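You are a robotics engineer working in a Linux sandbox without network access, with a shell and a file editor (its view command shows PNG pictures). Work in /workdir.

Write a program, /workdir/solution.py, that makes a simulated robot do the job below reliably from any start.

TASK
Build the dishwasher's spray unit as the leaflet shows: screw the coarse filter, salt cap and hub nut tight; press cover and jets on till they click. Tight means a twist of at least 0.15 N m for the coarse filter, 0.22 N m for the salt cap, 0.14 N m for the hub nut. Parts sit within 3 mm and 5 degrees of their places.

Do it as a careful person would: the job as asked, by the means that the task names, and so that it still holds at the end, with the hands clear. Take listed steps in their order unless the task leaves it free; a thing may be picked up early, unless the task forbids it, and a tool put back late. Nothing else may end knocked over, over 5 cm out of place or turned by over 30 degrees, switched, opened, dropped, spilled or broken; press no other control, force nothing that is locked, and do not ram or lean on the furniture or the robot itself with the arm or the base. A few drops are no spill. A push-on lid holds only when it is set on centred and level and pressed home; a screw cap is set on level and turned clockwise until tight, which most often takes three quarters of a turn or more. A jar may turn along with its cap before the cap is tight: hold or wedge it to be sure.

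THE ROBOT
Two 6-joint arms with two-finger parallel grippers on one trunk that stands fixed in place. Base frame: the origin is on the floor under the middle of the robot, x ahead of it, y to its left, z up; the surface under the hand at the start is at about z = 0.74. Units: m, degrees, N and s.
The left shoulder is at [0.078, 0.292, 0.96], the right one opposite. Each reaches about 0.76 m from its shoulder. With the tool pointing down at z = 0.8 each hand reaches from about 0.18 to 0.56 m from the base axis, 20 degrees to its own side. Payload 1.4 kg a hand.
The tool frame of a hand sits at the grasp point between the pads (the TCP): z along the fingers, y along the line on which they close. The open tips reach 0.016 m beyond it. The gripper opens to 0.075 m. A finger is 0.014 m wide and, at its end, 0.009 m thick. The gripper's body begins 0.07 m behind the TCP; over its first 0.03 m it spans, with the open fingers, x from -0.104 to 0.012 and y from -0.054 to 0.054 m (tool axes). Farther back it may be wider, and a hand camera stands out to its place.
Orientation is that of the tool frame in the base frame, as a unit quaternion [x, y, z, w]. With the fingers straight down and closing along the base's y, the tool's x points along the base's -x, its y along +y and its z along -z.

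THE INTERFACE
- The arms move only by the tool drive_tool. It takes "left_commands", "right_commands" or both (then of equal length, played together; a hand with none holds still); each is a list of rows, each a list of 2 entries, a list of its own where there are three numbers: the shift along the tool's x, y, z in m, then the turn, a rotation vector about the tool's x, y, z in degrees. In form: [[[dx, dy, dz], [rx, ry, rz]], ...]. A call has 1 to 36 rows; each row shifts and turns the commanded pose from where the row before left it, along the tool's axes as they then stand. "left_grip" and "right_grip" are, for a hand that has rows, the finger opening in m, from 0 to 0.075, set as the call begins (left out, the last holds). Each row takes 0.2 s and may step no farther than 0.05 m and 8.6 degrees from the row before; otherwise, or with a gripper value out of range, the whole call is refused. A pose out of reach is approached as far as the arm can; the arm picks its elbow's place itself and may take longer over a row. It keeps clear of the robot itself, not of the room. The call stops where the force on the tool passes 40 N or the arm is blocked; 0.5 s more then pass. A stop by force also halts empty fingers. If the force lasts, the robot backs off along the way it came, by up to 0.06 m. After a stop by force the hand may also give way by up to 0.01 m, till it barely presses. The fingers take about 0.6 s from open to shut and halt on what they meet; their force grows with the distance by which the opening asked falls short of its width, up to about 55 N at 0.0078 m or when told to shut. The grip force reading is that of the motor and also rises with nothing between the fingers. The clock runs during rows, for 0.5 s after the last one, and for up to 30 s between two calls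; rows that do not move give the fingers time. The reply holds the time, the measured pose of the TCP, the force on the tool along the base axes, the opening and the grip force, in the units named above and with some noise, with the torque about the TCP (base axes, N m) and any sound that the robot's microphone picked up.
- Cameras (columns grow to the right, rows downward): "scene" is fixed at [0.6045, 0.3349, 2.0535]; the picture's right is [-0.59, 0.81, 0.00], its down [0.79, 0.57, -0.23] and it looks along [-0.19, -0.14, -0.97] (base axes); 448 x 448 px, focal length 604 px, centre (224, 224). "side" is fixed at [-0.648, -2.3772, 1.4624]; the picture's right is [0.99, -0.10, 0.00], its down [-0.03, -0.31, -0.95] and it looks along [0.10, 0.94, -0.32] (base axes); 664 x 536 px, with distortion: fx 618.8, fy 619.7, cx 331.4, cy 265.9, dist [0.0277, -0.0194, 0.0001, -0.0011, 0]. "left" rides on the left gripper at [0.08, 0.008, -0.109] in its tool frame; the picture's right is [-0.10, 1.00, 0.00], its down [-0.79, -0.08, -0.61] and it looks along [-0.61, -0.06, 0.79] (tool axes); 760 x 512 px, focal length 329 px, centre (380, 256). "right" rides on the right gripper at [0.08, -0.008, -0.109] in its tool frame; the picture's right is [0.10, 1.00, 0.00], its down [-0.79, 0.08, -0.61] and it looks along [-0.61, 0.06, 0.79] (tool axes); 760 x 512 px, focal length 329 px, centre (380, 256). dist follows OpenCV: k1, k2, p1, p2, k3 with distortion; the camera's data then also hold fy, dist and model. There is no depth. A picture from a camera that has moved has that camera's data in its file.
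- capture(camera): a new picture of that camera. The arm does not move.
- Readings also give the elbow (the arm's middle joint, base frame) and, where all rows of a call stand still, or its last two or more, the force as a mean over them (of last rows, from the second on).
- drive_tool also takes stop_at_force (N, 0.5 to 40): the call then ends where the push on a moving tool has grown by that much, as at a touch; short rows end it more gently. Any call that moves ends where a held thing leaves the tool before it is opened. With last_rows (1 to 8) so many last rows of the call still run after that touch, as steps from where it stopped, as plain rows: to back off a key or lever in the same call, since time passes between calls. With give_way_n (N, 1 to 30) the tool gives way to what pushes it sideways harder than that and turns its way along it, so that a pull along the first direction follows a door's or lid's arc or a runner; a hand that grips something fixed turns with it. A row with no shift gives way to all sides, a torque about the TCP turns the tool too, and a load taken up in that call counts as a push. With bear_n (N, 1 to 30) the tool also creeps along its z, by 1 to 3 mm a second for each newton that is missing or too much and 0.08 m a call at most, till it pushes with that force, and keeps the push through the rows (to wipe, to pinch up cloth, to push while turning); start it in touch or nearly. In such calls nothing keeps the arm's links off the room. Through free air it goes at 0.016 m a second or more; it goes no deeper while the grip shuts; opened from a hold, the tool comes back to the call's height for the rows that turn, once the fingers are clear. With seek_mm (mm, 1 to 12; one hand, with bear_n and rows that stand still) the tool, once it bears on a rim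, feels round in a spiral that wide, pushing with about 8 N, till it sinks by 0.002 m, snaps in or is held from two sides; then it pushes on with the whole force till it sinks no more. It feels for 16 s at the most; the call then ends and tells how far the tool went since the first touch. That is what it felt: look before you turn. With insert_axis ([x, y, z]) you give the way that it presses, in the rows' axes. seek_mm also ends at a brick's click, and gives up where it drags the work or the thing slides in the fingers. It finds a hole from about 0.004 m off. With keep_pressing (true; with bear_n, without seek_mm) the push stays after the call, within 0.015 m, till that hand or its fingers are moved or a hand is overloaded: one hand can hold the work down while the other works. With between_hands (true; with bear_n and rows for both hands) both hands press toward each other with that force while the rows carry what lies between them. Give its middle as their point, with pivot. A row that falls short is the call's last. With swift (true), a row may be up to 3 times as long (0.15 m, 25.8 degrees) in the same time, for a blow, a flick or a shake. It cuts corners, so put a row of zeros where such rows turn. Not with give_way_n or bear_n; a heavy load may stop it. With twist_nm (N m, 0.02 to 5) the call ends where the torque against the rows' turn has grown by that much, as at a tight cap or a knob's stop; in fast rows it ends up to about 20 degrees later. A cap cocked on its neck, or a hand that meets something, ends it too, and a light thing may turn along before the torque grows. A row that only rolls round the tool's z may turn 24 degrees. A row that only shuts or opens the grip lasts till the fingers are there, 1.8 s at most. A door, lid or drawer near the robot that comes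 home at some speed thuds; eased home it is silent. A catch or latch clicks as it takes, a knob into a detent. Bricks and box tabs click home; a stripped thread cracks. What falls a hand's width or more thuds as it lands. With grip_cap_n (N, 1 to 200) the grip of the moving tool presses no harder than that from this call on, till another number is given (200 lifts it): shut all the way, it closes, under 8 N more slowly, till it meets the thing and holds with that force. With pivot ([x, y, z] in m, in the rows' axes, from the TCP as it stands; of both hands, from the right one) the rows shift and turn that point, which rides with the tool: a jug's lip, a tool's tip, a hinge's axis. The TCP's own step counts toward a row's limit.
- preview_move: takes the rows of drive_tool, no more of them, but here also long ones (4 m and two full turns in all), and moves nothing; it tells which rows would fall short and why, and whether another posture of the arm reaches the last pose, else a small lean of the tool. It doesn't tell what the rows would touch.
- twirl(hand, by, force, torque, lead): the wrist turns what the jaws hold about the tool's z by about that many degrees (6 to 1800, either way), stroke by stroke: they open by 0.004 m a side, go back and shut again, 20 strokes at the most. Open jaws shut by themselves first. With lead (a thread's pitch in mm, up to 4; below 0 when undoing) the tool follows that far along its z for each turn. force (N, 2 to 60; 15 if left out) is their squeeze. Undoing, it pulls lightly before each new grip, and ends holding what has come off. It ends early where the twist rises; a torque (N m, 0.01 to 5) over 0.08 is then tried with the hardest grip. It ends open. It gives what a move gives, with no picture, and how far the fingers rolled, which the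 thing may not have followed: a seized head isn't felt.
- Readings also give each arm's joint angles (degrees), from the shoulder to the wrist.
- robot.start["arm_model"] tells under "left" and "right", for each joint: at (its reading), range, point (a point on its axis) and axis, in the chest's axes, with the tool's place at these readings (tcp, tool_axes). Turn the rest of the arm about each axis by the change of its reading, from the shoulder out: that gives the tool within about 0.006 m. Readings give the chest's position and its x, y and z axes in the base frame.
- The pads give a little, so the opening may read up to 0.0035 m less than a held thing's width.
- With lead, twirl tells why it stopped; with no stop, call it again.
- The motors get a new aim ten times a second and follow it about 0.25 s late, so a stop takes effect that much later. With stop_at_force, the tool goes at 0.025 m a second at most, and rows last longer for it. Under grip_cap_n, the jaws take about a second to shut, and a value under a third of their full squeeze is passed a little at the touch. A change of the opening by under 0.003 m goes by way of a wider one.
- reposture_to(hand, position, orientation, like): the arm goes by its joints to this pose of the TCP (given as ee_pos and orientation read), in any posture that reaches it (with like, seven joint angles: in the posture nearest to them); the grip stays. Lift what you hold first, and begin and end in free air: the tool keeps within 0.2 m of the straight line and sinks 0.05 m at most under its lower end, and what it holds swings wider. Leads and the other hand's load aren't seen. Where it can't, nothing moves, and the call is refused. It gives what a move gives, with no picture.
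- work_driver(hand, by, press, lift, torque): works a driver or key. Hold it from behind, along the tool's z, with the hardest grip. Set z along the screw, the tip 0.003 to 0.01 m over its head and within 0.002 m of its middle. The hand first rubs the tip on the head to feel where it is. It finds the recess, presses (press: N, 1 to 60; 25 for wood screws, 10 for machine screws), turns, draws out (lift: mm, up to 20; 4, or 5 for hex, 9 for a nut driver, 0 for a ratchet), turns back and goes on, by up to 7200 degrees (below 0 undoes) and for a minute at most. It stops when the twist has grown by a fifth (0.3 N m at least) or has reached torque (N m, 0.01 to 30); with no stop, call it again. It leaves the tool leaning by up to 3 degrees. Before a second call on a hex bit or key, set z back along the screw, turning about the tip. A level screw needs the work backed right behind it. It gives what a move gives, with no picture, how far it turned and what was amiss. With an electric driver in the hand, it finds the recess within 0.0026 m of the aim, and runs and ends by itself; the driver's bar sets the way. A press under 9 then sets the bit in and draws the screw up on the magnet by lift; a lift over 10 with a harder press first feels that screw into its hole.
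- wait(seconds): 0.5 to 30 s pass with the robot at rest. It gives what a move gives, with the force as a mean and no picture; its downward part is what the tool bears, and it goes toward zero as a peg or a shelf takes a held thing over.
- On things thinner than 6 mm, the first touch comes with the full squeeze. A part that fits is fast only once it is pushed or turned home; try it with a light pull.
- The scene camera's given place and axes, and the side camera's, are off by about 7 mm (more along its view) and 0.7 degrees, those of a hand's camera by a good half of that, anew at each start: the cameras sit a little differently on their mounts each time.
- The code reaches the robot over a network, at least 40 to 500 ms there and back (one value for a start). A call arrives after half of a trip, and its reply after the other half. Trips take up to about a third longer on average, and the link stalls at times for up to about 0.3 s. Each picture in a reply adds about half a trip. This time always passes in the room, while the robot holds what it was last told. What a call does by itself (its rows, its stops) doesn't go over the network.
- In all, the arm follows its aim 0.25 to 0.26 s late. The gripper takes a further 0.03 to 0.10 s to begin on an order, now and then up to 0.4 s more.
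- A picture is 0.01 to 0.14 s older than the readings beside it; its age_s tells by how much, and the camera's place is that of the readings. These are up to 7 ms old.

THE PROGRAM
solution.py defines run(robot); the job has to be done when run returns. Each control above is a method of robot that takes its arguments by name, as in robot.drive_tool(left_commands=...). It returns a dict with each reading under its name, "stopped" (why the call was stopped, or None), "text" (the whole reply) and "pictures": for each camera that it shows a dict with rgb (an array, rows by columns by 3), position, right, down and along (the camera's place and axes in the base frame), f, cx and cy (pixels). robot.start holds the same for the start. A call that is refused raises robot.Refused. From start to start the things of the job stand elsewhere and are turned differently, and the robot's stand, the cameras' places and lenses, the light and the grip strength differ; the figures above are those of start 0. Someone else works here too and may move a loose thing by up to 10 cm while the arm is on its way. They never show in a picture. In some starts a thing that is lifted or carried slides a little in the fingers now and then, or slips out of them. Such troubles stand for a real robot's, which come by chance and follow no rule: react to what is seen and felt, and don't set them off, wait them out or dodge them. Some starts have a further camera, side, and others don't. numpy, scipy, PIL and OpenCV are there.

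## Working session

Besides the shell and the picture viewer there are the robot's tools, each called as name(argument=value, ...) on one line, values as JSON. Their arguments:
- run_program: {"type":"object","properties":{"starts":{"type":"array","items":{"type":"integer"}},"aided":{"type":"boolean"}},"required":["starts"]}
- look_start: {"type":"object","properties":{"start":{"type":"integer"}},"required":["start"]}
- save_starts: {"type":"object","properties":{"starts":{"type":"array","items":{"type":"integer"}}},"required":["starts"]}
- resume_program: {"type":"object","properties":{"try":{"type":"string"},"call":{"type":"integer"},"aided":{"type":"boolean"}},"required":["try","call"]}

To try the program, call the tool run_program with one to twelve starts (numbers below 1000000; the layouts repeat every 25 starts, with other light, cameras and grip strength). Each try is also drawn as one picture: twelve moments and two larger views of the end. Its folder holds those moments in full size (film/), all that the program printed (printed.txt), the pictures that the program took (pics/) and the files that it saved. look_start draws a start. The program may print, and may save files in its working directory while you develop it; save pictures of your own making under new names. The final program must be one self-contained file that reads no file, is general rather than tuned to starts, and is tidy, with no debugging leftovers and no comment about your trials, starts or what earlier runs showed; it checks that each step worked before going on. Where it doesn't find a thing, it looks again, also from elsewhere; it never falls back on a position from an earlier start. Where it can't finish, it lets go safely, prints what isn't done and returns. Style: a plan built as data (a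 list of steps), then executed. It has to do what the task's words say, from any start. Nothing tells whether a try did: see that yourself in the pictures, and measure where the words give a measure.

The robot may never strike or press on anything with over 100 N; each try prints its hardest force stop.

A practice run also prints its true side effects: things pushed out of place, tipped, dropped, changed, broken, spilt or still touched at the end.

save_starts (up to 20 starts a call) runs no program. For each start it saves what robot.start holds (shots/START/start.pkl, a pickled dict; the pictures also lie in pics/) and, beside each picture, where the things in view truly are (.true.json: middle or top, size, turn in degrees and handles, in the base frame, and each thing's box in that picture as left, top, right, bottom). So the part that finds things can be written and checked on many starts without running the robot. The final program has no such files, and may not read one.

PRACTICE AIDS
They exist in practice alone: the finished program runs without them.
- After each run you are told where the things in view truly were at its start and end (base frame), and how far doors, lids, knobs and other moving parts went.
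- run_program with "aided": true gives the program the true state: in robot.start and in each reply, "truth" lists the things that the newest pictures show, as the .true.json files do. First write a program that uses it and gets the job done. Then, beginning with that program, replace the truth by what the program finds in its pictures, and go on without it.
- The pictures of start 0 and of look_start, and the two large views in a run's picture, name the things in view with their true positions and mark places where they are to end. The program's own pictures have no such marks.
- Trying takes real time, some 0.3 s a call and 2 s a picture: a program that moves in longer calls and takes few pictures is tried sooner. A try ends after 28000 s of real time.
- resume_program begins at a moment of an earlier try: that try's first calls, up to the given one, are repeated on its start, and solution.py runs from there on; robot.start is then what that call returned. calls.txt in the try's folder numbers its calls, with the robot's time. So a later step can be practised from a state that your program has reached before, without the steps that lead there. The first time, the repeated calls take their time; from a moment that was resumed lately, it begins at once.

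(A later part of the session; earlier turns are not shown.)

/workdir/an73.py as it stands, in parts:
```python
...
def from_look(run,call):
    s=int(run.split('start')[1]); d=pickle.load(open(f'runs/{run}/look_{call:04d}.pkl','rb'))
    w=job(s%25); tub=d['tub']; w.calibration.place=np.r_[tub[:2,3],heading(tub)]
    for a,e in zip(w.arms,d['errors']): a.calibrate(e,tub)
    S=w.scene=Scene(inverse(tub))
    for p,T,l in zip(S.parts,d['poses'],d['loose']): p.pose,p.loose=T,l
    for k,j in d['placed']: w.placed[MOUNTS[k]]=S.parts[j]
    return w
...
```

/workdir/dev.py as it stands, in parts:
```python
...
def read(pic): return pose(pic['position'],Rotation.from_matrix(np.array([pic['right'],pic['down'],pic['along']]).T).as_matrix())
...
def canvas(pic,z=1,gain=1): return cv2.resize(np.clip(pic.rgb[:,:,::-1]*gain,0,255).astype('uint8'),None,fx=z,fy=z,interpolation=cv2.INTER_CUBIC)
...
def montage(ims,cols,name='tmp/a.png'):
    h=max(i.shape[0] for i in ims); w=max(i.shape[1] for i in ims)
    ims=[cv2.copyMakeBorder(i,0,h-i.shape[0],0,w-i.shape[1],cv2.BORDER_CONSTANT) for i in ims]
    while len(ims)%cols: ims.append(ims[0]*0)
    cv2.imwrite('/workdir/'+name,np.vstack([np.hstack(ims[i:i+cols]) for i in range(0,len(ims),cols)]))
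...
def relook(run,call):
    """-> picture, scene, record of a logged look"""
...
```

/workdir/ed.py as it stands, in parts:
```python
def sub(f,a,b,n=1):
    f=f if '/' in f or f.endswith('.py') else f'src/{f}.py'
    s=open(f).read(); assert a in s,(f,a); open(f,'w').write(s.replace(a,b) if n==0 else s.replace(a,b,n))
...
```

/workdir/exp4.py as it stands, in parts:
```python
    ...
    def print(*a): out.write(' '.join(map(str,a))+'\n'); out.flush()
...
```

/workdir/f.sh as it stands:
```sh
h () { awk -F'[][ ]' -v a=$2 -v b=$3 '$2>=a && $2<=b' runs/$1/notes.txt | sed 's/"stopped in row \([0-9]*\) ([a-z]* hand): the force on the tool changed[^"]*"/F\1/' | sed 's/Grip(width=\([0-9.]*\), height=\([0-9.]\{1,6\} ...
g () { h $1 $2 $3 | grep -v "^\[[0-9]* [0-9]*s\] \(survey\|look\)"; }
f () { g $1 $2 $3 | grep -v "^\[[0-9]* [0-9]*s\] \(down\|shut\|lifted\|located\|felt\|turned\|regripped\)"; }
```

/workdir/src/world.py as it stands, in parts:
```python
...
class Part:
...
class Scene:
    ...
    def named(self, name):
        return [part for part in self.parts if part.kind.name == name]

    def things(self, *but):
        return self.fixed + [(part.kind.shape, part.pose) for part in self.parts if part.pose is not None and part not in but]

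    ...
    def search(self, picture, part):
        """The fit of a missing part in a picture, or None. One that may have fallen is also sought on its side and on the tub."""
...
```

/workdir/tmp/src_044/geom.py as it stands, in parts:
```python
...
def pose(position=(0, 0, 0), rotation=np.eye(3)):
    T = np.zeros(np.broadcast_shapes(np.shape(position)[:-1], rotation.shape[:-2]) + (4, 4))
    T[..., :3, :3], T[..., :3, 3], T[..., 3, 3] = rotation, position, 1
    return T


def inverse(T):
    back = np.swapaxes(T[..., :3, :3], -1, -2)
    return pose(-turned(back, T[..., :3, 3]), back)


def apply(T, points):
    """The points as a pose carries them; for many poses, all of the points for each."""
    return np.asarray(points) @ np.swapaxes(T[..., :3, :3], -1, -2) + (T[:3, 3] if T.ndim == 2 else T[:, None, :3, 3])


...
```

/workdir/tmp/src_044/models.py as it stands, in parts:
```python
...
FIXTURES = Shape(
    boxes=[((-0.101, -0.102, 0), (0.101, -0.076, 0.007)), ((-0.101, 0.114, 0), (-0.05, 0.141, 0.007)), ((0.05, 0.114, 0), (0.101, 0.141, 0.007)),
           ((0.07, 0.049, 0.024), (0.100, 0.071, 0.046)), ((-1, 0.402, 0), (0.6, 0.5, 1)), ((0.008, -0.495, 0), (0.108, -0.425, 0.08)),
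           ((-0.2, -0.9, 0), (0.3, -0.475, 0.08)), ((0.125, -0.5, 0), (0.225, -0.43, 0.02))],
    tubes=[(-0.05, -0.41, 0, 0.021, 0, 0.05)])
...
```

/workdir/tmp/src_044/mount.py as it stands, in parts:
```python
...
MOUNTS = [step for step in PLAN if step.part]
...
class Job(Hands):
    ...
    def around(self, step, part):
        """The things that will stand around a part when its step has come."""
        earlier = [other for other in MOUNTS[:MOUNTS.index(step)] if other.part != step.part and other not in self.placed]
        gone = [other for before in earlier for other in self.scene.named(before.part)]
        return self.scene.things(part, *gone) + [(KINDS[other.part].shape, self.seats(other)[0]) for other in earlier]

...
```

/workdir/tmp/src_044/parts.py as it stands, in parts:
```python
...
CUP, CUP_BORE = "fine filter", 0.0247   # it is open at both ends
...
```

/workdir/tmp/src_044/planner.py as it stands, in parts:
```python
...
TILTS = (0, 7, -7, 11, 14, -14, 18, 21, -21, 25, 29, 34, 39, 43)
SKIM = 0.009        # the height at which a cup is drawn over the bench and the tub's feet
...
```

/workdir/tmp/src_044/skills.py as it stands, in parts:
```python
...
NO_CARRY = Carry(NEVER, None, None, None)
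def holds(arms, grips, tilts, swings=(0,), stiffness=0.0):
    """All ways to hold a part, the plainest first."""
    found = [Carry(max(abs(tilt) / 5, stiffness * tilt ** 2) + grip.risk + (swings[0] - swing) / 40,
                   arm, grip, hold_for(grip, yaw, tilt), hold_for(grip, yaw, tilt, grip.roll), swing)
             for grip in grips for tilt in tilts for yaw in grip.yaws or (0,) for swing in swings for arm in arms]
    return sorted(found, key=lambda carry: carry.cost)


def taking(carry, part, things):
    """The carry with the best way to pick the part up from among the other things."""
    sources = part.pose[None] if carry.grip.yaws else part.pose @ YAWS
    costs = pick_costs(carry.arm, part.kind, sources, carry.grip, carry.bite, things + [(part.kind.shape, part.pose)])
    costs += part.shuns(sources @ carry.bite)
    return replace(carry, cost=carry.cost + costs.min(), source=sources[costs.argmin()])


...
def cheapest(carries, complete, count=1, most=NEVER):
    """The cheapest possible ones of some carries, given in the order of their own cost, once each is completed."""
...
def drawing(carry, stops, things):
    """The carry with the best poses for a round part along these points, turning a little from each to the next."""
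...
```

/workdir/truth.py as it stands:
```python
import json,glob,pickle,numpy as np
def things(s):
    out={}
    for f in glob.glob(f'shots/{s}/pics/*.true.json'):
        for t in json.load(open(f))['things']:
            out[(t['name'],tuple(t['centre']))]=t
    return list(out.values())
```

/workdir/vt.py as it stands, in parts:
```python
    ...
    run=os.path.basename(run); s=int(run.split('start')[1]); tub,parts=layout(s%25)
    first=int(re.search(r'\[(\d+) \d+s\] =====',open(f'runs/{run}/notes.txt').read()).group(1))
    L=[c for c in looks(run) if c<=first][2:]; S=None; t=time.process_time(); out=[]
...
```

```bash
cd /workdir; cat > tmp/x.py <<'E'
import glob,re
for f in sorted(glob.glob('runs/03[4-8]_*/notes.txt')+glob.glob('runs/044_*/notes.txt')):
    on=False; row=[]
    for l in open(f):
        if '=====' in l: on='pump cover' in l; 
        if '=====' in l and on: row.append('|t'+re.search(r'tilt (\d+)',l).group(1)+l.split()[6][0])
        if not on: continue
        v=re.findall(r'\[([-\d. ]+)\]',l)
        if 'in hand' in l: a=[float(x) for x in v[0].split()]; b=[float(x) for x in v[1].split()]; row.append('h(%.1f,%.1f;%.1f)'%(a[0],a[2],b[2]))
        if 'lowered' in l: a=[float(x) for x in v[0].split()]; row.append('L(%.1f,%.1f,%.1f)'%tuple(a[:3])+'*'*('snap' in l))
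        if 'pressed' in l: row.append('P'+'*'*('snap' in l))
        if 'felt' in l: row.append('f')
        if 'mounted' in l: row.append('m%.1f'%float(v[0].split()[2]))
    print(f[5:17],' '.join(row))
E
python3 tmp/x.py
```

```text
034_start0/n 
034_start11/ 
034_start13/ 
034_start15/ 
034_start18/ 
034_start2/n 
034_start21/ 
034_start24/ 
034_start7/n 
034_start9/n 
035_start13/ 
035_start2/n 
035_start24/ 
035_start7/n 
036_start100 |t0l h(1.1,0.2;0.2) L(0.1,-0.3,0.4)* m0.8
036_start101 |t0l |t0l h(0.9,-0.3;-0.6) L(-1.5,-0.6,6.1) L(-0.4,-0.6,0.4)* m1.2
036_start103 |t0r h(2.0,1.7;3.6) |t0l h(1.8,0.1;0.1) L(-2.4,0.0,7.2) L(-3.0,-0.2,7.4) f f f L(-0.4,-0.7,0.8)* m0.8
036_start104 |t0l h(-2.2,-0.4;-0.7) L(0.3,-0.0,-0.0)* m0.5
036_start105 |t0l |t0l h(-1.0,0.8;2.5) |t0l h(-3.7,-1.7;-3.4) L(-1.2,-0.3,4.9) P P P P h(0.4,-0.8;-1.8) L(-0.2,-0.3,-1.3)* m0.5
036_start106 |t10l |t20l h(-0.8,-0.4;-1.0) L(-0.1,0.0,0.8)* m0.3
036_start108 |t0r h(0.1,0.8;1.7) |t0l h(0.4,-0.1;-0.3) L(-1.2,-0.6,6.0) L(-0.1,-1.1,-0.1)* m0.5
036_start110 
036_start116 |t43r h(-2.5,-0.2;0.1) |t34r h(1.6,0.7;1.4) L(-0.5,-3.1,9.8) f f f f f L(0.0,-1.1,4.1)* m0.6
036_start117 |t10l h(0.2,0.8;2.2) L(-1.2,-1.1,-0.4) P P P P h(-0.4,0.6;1.7) L(0.2,0.2,-1.1) P P P P h(-0.3,0.2;1.0) L(0.0,-0.1,-1.7) P P P P h(-0.2,0.4;1.1) L(-0.8,1.5,-1.6) P P P P h(0.1,-0.9;-1.9) |t0l h(-1.0,0.2;0.6) L(-0.4,-0.7,0.8)* m1.3
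036_start120 |t0r h(-1.5,0.1;0.2) |t0l h(-0.9,-0.4;-0.4) L(-0.3,-0.2,7.1) L(-0.4,-1.0,1.2)* m1.0
036_start122 |t21r h(0.5,-0.5;-1.2) |t0r h(1.4,-0.8;-1.8) L(-0.8,-1.5,6.9) L(-1.6,-2.1,7.2) f f f L(-0.2,0.1,-0.4)* m0.6
037_start102 |t10l h(-1.1,-0.6;0.8) L(-0.4,-0.4,5.5) P* m1.2
037_start107 |t10l h(-1.0,0.2;0.7) L(-0.3,-1.4,0.2)* m1.2
037_start109 |t0l h(-0.8,-0.4;-0.9) L(0.4,-0.0,0.3)* m0.4
037_start111 |t10l h(0.6,0.9;2.1) L(0.1,-0.5,-0.0)* m0.9
037_start112 |t39r h(-1.2,-0.0;1.0) |t0l h(-2.3,-0.7;-1.2) L(-0.8,-0.0,3.7) P* m0.4
037_start113 |t0l h(0.1,-0.3;-0.5) L(-0.2,0.3,0.6)* m0.6
037_start114 |t20l h(-0.8,-0.9;-1.9) L(0.3,0.1,7.2) L(-0.3,-0.1,6.1) L(-0.0,-0.9,-0.1)* m0.6
037_start115 |t29l h(-2.3,-0.4;-0.7) |t0l h(2.3,-0.3;-0.7) L(1.0,0.8,-0.2)* m0.8
037_start118 |t0l h(0.1,-0.2;-0.4) L(-0.7,-0.2,6.2) L(0.2,-0.3,-0.3) P P P P h(-0.2,-0.4;-0.9) L(-0.2,-0.3,-0.0)* m0.2
037_start119 |t0l h(0.6,0.1;0.3) L(-0.2,-0.6,6.7) L(-0.3,-1.4,0.5)* m1.3
037_start121 |t10l h(0.7,0.4;1.1) L(0.0,0.8,-0.1)* m0.6
037_start123 |t10r h(0.4,0.2;0.3) L(-0.7,-0.2,0.5)* m0.3
038_start125 |t0l h(0.5,-0.1;-0.2) L(0.1,0.2,0.5)* m0.6
038_start126 |t0l h(1.4,-0.2;-0.6) L(-0.6,-0.9,-0.0)* m0.4
038_start128 |t0r h(1.0,0.2;0.4) |t0l h(1.1,0.0;-0.1) L(0.4,0.1,-0.2)* m0.7
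038_start129 |t0l h(0.3,-0.3;-0.7) L(-0.6,0.2,5.3) P* m0.2
038_start130 |t0l |t0l h(-1.0,0.8;2.5) |t0l h(0.3,-0.5;-1.2) L(-0.5,0.1,-0.3)* m1.1
038_start131 |t10l h(-2.7,-0.7;-1.7) L(-0.3,0.4,-1.8)* m1.0
038_start133 |t0r h(-0.9,-0.2;-0.5) |t0l h(-0.9,-0.6;-1.2) L(-0.2,-1.0,0.3)* m0.6
038_start135 |t21r h(-0.9,-0.3;-0.6) |t0l |t10l |t10r h(0.2,-0.8;-1.6) L(-0.6,-1.1,5.9) P P P P h(0.2,-0.3;-0.7) L(0.2,-0.5,6.0) L(-0.8,-0.8,6.5) f f f f f P P P P h(0.1,-0.2;-0.5) L(-0.2,-0.2,6.1) L(0.1,0.0,6.2) f f f f f h(0.1,-0.2;-0.3) L(0.2,-0.5,5.9) P P P P h(-0.1,0.3;0.4) |t10r h(-0.1,-0.2;-0.3) L(0.8,0.1,4.3) P P P P h(0.1,-0.1;-0.2) L(2.2,-0.3,4.1) P P P P h(0.0,-0.1;-0.2) L(-0.4,-1.8,4.8) P P P P h(0.0,-0.0;-0.0) L(0.8,-1.1,4.3) P P P P h(-0.0,0.1;0.1) |t10r h(-0.6,-0.5;-0.8) L(0.0,-0.4,7.3) L(0.8,-0.8,5.8) P P P P h(0.1,-0.2;-0.4) L(1.1,0.1,5.1) P P P P h(0.0,-0.1;-0.2) L(0.7,1.4,8.3) L(0.4,-1.1,6.2) L(1.9,1.8,3.8) P P P P h(-0.0,-0.2;-0.2) L(1.2,-1.3,8.2) L(1.9,-2.0,6.0) P P P P h(-0.1,-0.1;0.1) |t10r h(1.9,2.2;4.7) L(1.1,-0.2,11.2) f f f f f h(-0.6,1.0;2.2) L(-1.8,-1.7,10.2) f f f f f h(-0.3,0.7;1.3) L(-0.7,-0.5,9.1) L(1.3,0.9,4.7) P* m1.0
038_start141 |t43r h(-0.6,0.0;-8.1) |t39l |t43l |t14l |t29l |t39l |t29l |t43l
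038_start142 |t10l h(0.4,0.4;2.5) L(-0.3,-0.3,-0.1)* m1.2
038_start145 |t0r h(1.0,0.2;0.4) |t0l h(1.1,-0.5;-1.0) L(0.4,-0.1,0.3)* m0.9
038_start147 |t21r h(-0.0,-0.4;-1.1) |t0r h(-0.1,-0.9;-2.0) L(-0.4,-0.6,6.8) L(-1.2,-1.3,6.7) f L(1.2,-0.4,0.2)* m0.9
044_start150 |t0l h(-0.3,-0.1;-0.1) L(0.0,0.2,0.8)* m0.8
044_start153 |t0r h(0.6,0.2;0.4) |t10l h(-0.4,0.2;0.3) L(-0.2,1.4,0.8)* m0.5
044_start154 |t10l h(-0.8,-1.0;-2.3) L(-0.5,-0.5,5.7) P P P P h(0.2,-0.5;-1.6) L(-0.2,0.8,5.5) P P P P h(0.2,-0.3;-1.0) L(-0.5,1.3,6.0) L(-0.6,1.5,0.5) P P P P h(0.1,-0.0;-0.2) |t0l h(-0.1,-1.0;-2.1) L(-0.1,-0.8,5.9) P P P P h(-0.4,-1.0;-1.9) L(-0.7,-1.0,6.5) L(-1.0,-1.7,5.2) P P P P h(-0.2,-0.8;-1.4) L(-0.9,-0.6,1.6) P P P P h(-0.1,0.6;1.2) |t10l h(1.6,1.3;3.1) L(-0.1,0.5,1.0)* m1.1
044_start155 |t0l h(0.0,1.0;4.6) |t0l h(1.2,-0.4;-0.9) L(0.1,0.9,0.2)* m0.9
044_start156 |t10l h(1.2,1.0;2.1) L(-0.0,-0.3,-0.8)* m0.8
044_start157 |t10l h(-0.4,0.3;1.0) L(-0.6,-1.0,-0.5)* m1.1
044_start158 |t0r h(0.1,0.4;1.0) |t0l h(0.3,-0.4;-1.0) L(-2.4,0.4,6.3) L(-2.4,-0.6,6.6) f f f f f h(0.1,-0.3;-0.7) L(-1.0,-0.6,5.9) P* m0.9
044_start160 |t21r h(-0.5,1.4;3.8) |t10r h(-0.2,-0.2;-0.4) L(-1.0,-0.1,-0.1)* m0.7
044_start166 |t43r h(-0.2,0.1;-0.6) |t34r h(0.1,-1.2;-3.2) L(1.7,-1.0,6.8) L(4.5,0.2,4.3) P P P P h(-2.2,-0.3;-3.5) L(1.5,-0.4,10.5) L(7.0,1.8,3.7) P P P P h(1.4,0.1;-3.3) h(1.8,-0.2;-3.7) L(7.2,5.7,4.4) P P P P h(0.8,0.1;-3.7) |t43r h(1.6,-0.6;-1.1) L(1.7,-1.8,8.0) L(2.8,-1.9,5.7) P* m1.3
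044_start172 |t21r h(1.0,1.0;2.6) |t0r h(0.2,-0.5;-2.3) L(1.4,-1.1,-0.1)* m1.2
```

```bash
cd /workdir; . f.sh; n=$(grep -n "===== pump" runs/036_start117/notes.txt | head -1 | cut -d: -f1); sed -n "$n,+62p" runs/036_start117/notes.txt | grep -v "look\|base\|approach" | cut -c1-150; n=$(grep -n "===== pump" runs/037_start118/notes.txt | head -1 | cut -d: -f1); sed -n "$n,+25p" runs/037_start118/notes.txt | grep -v "look\|base\|approach"| cut -c1-150; ls runs/044_start154/v0[01]*
```

```text
[60 134s] ===== pump cover 6.8 left Grip(width=0.032, height=0.004, yaws=(), xy=(0, 0), mounts=True, risk=0, roll=0) tilt 10 0 [ 134.4 -133.1    0.   
[65 144s] located pump cover [-0.7  0.   0.   0.  -0.  -0. ]
[72 156s] down [ 0.  -0.2 -0.3 -0.1 -0.1 -0.1]
[73 157s] shut 0.0307 34.9 [-0.3 -0.7 -2.5 -0.2  0.   0. ]
[74 159s] lifted 0.0307 [0. 0. 0.] []
[77 167s] in hand 0.91 29 / 0.91 30 [ 0.2  0.1  0.8  0.  -0.1 -0. ] [-0.6  0.   2.2  0.  -0.4  0. ]
[88 179s] presented [ 1.   0.4 11.6 -0.  -0.2  0.1]
[89 182s] lowered 8 ["stopped in row 10 (left hand): the force on the tool changed by as much as was asked; the commanded pose now lies on the row's l
[90 185s] pressed 15 ["stopped in row 10 (left hand): the force on the tool changed by as much as was asked; the commanded pose now lies on the row's 
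[91 188s] pressed 20 ["stopped in row 13 (left hand): the force on the tool changed by as much as was asked; the commanded pose now lies on the row's 
[92 192s] pressed 25 ["stopped in row 17 (left hand): the force on the tool changed by as much as was asked; the commanded pose now lies on the row's 
[93 196s] pressed 30 ["stopped in row 19 (left hand): the force on the tool changed by as much as was asked; the commanded pose now lies on the row's 
[97 201s] in hand 0.88 28 / 0.88 29 [-0.4 -0.   0.6  0.  -0.1  0. ] [-1.  -0.1  1.7 -0.  -0.5  0. ]
[99 205s] presented [ 0.2  0.1 10.  -0.2 -0.   0.1]
[100 207s] lowered 8 ["stopped in row 8 (left hand): the force on the tool changed by as much as was asked; the commanded pose now lies on the row's l
[101 210s] pressed 15 ["stopped in row 11 (left hand): the force on the tool changed by as much as was asked; the commanded pose now lies on the row's
[102 213s] pressed 20 ["stopped in row 14 (left hand): the force on the tool changed by as much as was asked; the commanded pose now lies on the row's
[103 217s] pressed 25 ["stopped in row 17 (left hand): the force on the tool changed by as much as was asked; the commanded pose now lies on the row's
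[104 222s] pressed 30 ["stopped in row 20 (left hand): the force on the tool changed by as much as was asked; the commanded pose now lies on the row's
[108 227s] in hand 0.91 30 / 0.91 30 [-0.3  0.   0.2  0.   0.  -0. ] [-0.8 -0.1  1.  -0.  -0.2 -0. ]
[116 236s] presented [-0.4  0.1 10.3 -0.   0.1  0.1]
[117 238s] lowered 8 ["stopped in row 9 (left hand): the force on the tool changed by as much as was asked; the commanded pose now lies on the row's l
[119 242s] pressed 15 [] [0.1, 1.0, -1.1]
[120 246s] pressed 20 ["stopped in row 14 (left hand): the force on the tool changed by as much as was asked; the commanded pose now lies on the row's
[121 250s] pressed 25 ["stopped in row 16 (left hand): the force on the tool changed by as much as was asked; the commanded pose now lies on the row's
[122 254s] pressed 30 ["stopped in row 19 (left hand): the force on the tool changed by as much as was asked; the commanded pose now lies on the row's
[126 259s] in hand 0.94 31 / 0.88 30 [-0.2 -0.   0.4  0.  -0.  -0. ] [-0.6 -0.1  1.1 -0.  -0.  -0. ]
[136 270s] presented [ 0.2 -0.2 11.   0.1 -0.  -0.1]
[137 272s] lowered 8 ["stopped in row 10 (left hand): the force on the tool changed by as much as was asked; the commanded pose now lies on the row's 
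[138 275s] pressed 15 ["stopped in row 11 (left hand): the force on the tool changed by as much as was asked; the commanded pose now lies on the row's
[139 278s] pressed 20 ["stopped in row 14 (left hand): the force on the tool changed by as much as was asked; the commanded pose now lies on the row's
[140 282s] pressed 25 ["stopped in row 16 (left hand): the force on the tool changed by as much as was asked; the commanded pose now lies on the row's
[141 287s] pressed 30 ["stopped in row 19 (left hand): the force on the tool changed by as much as was asked; the commanded pose now lies on the row's
[141 287s] FAILURE press pump cover it does not go home
[146 307s] in hand 1.00 30 / 1.00 31 [ 0.1  0.  -0.9  0.   0.1  0. ] [ 0.7  0.1 -1.9  0.   0.1 -0. ]
[148 311s] aside ["stopped in row 7 (left hand): the force on the tool changed by as much as was asked; the commanded pose now lies on the row's line,
[152 318s] ===== pump cover 5.5 left Grip(width=0.032, height=0.004, yaws=(), xy=(0, 0), mounts=True, risk=0, roll=0) tilt 0 0 [  16.6 -179.4    0.   
[155 323s] located pump cover [ 1.2  1.7  0.  -0.  -0.   0. ]
[158 329s] down [ 0.2 -0.1  0.4 -0.4 -0.3  0.1]
[159 331s] shut 0.0308 34.4 [ 0.   0.4 -1.8  0.  -0.1  0.3]
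[160 333s] lifted 0.0308 [0. 0. 0.] []
[165 345s] in hand 1.00 30 / 1.00 31 [-1.   0.2  0.2 -0.   0.1  0. ] [-1.2  0.2  0.6 -0.2  0.   0. ]
[176 357s] presented [-1.   0.9 10.1 -0.1  0.2  0.2]
[177 359s] lowered 8 ['heard: snap', "stopped in row 8 (left hand): the force on the tool changed by as much as was asked; the commanded pose now lies
[183 365s] mounted 0.95 63 [0.4 0.  1.3 0.  0.2 0. ]
[183 365s] ===== mesh plate 10.6 left Grip(width=0.012, height=0.005, yaws=(0, 180), xy=(0.01, -0.036), mounts=True, risk=0, roll=0) tilt 0 0 [ -9.6 2
[186 375s] located mesh plate [-3.2 -2.5  2.1  0.  -0.   0.3]
[81 175s] ===== pump cover 5.8 left Grip(width=0.032, height=0.004, yaws=(), xy=(0, 0), mounts=True, risk=0, roll=0) tilt 0 0 [135.4 -96.2   0.   -0. 
[85 185s] located pump cover [ 0.9  0.8 -0.   0.   0.  -0. ]
[101 204s] down [-0.8  0.3 -1.5  0.2  0.2 -0.1]
[102 206s] shut 0.0307 30.7 [-1.4  0.9 -1.4  0.3  0.3  0. ]
[103 208s] lifted 0.0307 [0. 0. 0.] []
[107 218s] in hand 0.94 31 / 0.94 31 [ 0.1 -0.  -0.2 -0.  -0.1  0. ] [ 0.2 -0.  -0.4 -0.  -0.7  0. ]
[113 226s] presented [-0.1 -0.2 10.2 -0.1 -0.  -0.1]
[114 228s] lowered 8 ["stopped in row 6 (left hand): the force on the tool changed by as much as was asked; the commanded pose now lies on the row's l
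[115 230s] lowered 12 ["stopped in row 7 (left hand): the force on the tool changed by as much as was asked; the commanded pose now lies on the row's 
[116 232s] pressed 15 ["stopped in row 7 (left hand): the force on the tool changed by as much as was asked; the commanded pose now lies on the row's 
[117 235s] pressed 20 ["stopped in row 9 (left hand): the force on the tool changed by as much as was asked; the commanded pose now lies on the row's 
[118 238s] pressed 25 ["stopped in row 12 (left hand): the force on the tool changed by as much as was asked; the commanded pose now lies on the row's
[120 242s] pressed 30 ['heard: pop'] [0.9, -0.9, 0.0]
[124 247s] in hand 0.94 31 / 0.97 32 [-0.2 -0.  -0.4  0.  -0.1  0. ] [ 0.1  0.  -0.9 -0.  -0.1  0. ]
[129 253s] presented [-0.3 -0.2 10.   0.1  0.1 -0. ]
[130 255s] lowered 8 ['heard: snap', "stopped in row 7 (left hand): the force on the tool changed by as much as was asked; the commanded pose now lies
[135 260s] mounted 0.96 46 [-0.   0.1  0.2 -0.   0.2 -0. ]
[135 260s] ===== mesh plate 14.9 left Grip(width=0.012, height=0.005, yaws=(0, 180), xy=(0.01, -0.036), mounts=True, risk=0, roll=0) tilt 10 0 [-13.4 
runs/044_start154/v0030_at.jpg
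runs/044_start154/v0043_held.jpg
runs/044_start154/v0043_over.jpg
runs/044_start154/v0058_done.jpg
runs/044_start154/v0062_at.jpg
runs/044_start154/v0076_held.jpg
runs/044_start154/v0076_over.jpg
runs/044_start154/v0096_held.jpg
runs/044_start154/v0096_over.jpg
runs/044_start154/v0112_held.jpg
runs/044_start154/v0112_over.jpg
runs/044_start154/v0135_held.jpg
runs/044_start154/v0144_at.jpg
runs/044_start154/v0157_held.jpg
runs/044_start154/v0157_over.jpg
runs/044_start154/v0174_held.jpg
runs/044_start154/v0174_over.jpg
runs/044_start154/v0191_held.jpg
runs/044_start154/v0191_over.jpg
```

```bash
cd /workdir; cat > tmp/x.py <<'E'
from dev import *
ims=[]
for run,cs in (('044_start154',(58,76,112,157,191,235,244)),('044_start158',None)):
    if cs is None:
        L=open(f'runs/{run}/notes.txt').read(); import re
        i=L.rindex('===== pump'); cs=[int(x) for x in re.findall(r'\[(\d+) \d+s\] in hand',L[i:])[:2]]
    for c in cs:
        pic,S,d=relook(run,c); im=canvas(pic,2)[120:660,480:1040]
        ims.append(cv2.putText(im.copy(),f'{run[-3:]} {c}',(4,18),0,.6,(0,0,255),2))
montage(ims,3)
E
python3 -c "exec(open('tmp/x.py').read())"
```

```text
(no output)
```

View /workdir/tmp/a.png

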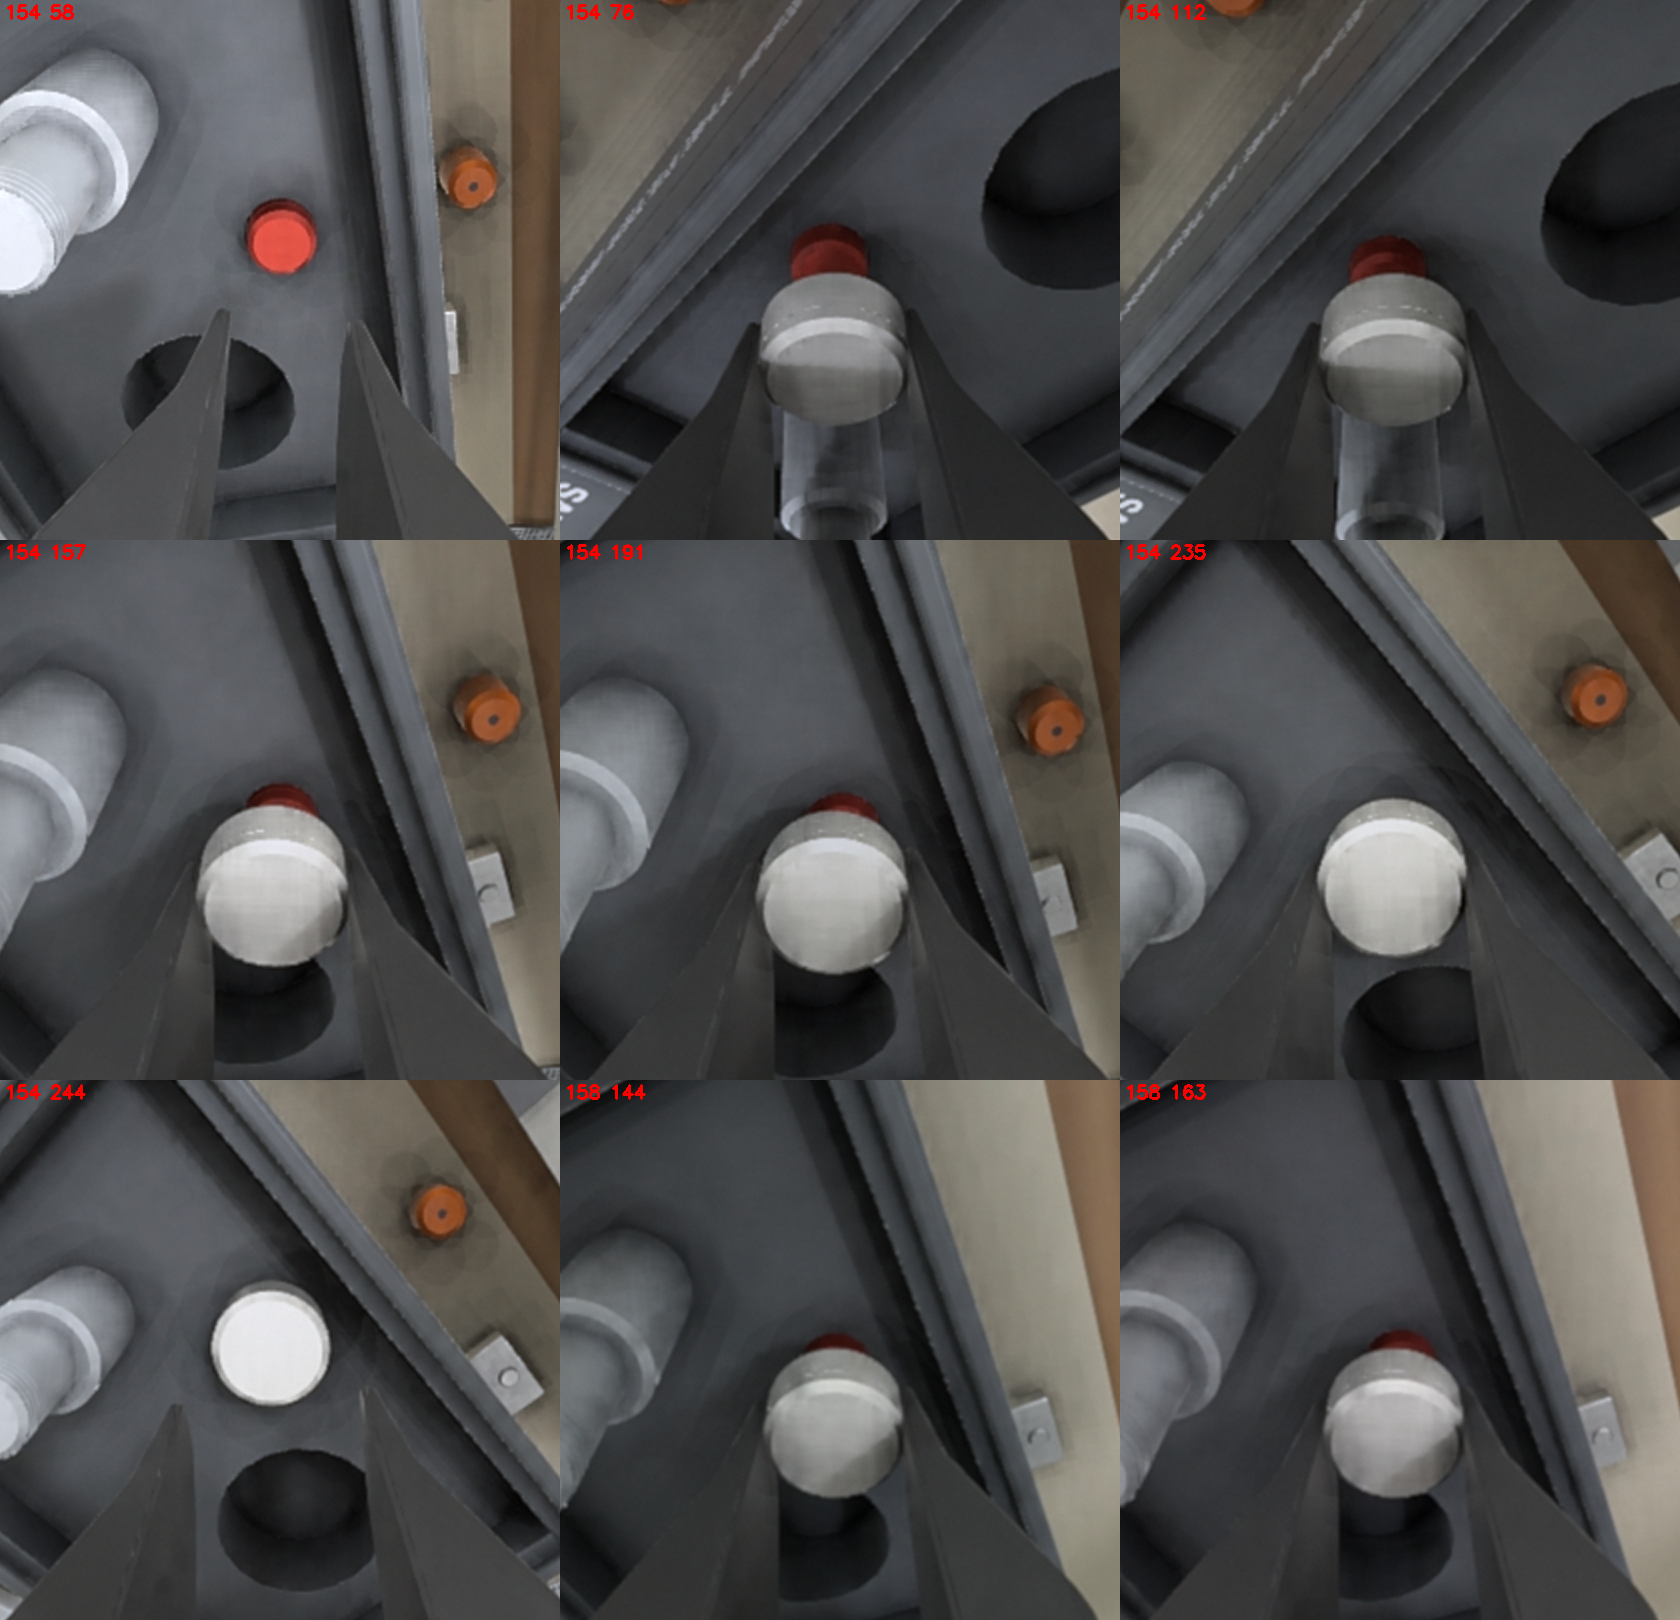

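```bash
cd /workdir; cat ed.py; python3 - <<'E'
from ed import *
sub('models','''boxes=[((-0.101, -0.102, 0), (0.101, -0.076, 0.007)), ((-0.101, 0.114, 0), (-0.05, 0.141, 0.007)), ((0.05, 0.114, 0), (0.101, 0.141, 0.007)),''','''boxes=[((-0.091, -0.096, 0), (0.091, -0.064, 0.008)), ((-0.091, 0.104, 0), (0.091, 0.136, 0.008)),''')
E
cat > tmp/x.py <<'E'
from dev import *
ims=[]
for run,c in (('044_start154',375),('044_start154',871),('044_start154',58),('044_start154',244)):
    pic,S,d=relook(run,c); sh=d['shot']; im=canvas(pic,2)
    def px(P):
        L=apply(inverse(d['camera']),np.array(P,float)); return (L[...,:2]/L[...,2:]*sh['f']+(sh['cx'],sh['cy'])+.5)*2-.5
    for lo,hi in FIXTURES.boxes[:2]:
        cv2.polylines(im,[np.int32(px([(lo[0],lo[1],hi[2]),(hi[0],lo[1],hi[2]),(hi[0],hi[1],hi[2]),(lo[0],hi[1],hi[2])]))],True,(0,255,0),1,cv2.LINE_AA)
    ims.append(im[150:650,450:1250])
montage(ims,2)
E
python3 -c "exec(open('tmp/x.py').read())"
cat > an75.py <<'E'
from an73 import *
w=from_look('044_start160',179); cup=w.scene.named(CUP)[0]; p=w.scene.named('orange jet')[0]; step=[t for t in MOUNTS if t.part==p.kind.name][-1]
later=w.around(step,p); things=w.scene.things(p,cup)
xs=np.arange(-.115,-.03,.015); print(xs*1000)
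for y in np.arange(.14,.26,.015):
    a=[(cheapest(holds(w.arms,p.kind.grips,(0,-7,14,-14,21,34)),lambda c:taking(c,Part(p.kind,pose((x,y,0))),later)) or [NO_CARRY])[0].cost for x in xs]
    b=[(cheapest(holds(w.arms,cup.kind.grips,TILTS),lambda c:drawing(c,np.array([(x,y,SKIM)]*2),things)) or [NO_CARRY])[0].cost for x in xs]
    print('%.0f'%(y*1000),np.round(a).astype(int),np.round(b).astype(int))
E
python3 an75.py
```

```text
def sub(f,a,b,n=1):
    f=f if '/' in f or f.endswith('.py') else f'src/{f}.py'
    s=open(f).read(); assert a in s,(f,a); open(f,'w').write(s.replace(a,b) if n==0 else s.replace(a,b,n))
def between(f,a,b,new):
    f=f if '/' in f or f.endswith('.py') else f'src/{f}.py'
    s=open(f).read(); i=s.index(a); j=s.index(b,i) if b else len(s); open(f,'w').write(s[:i]+new+s[j:])
[-115. -100.  -85.  -70.  -55.  -40.]
140 [1000 1000 1000 1000 1000 1000] [ 0  1  1  3  5 22]
155 [1000 1000   64   29   47   47] [ 2  2  0  1  1 20]
170 [68 39  5  4  5  5] [2 2 0 0 0 0]
185 [64 38  5  2  2  2] [4 1 0 0 0 0]
200 [63 38  5  2  2  2] [3 1 0 0 0 0]
215 [63 38  5  2  2  2] [3 2 0 0 0 0]
230 [63 39  5  2  2  2] [3 2 0 0 0 0]
245 [63 62  5  2  2  2] [3 0 0 0 0 0]
```

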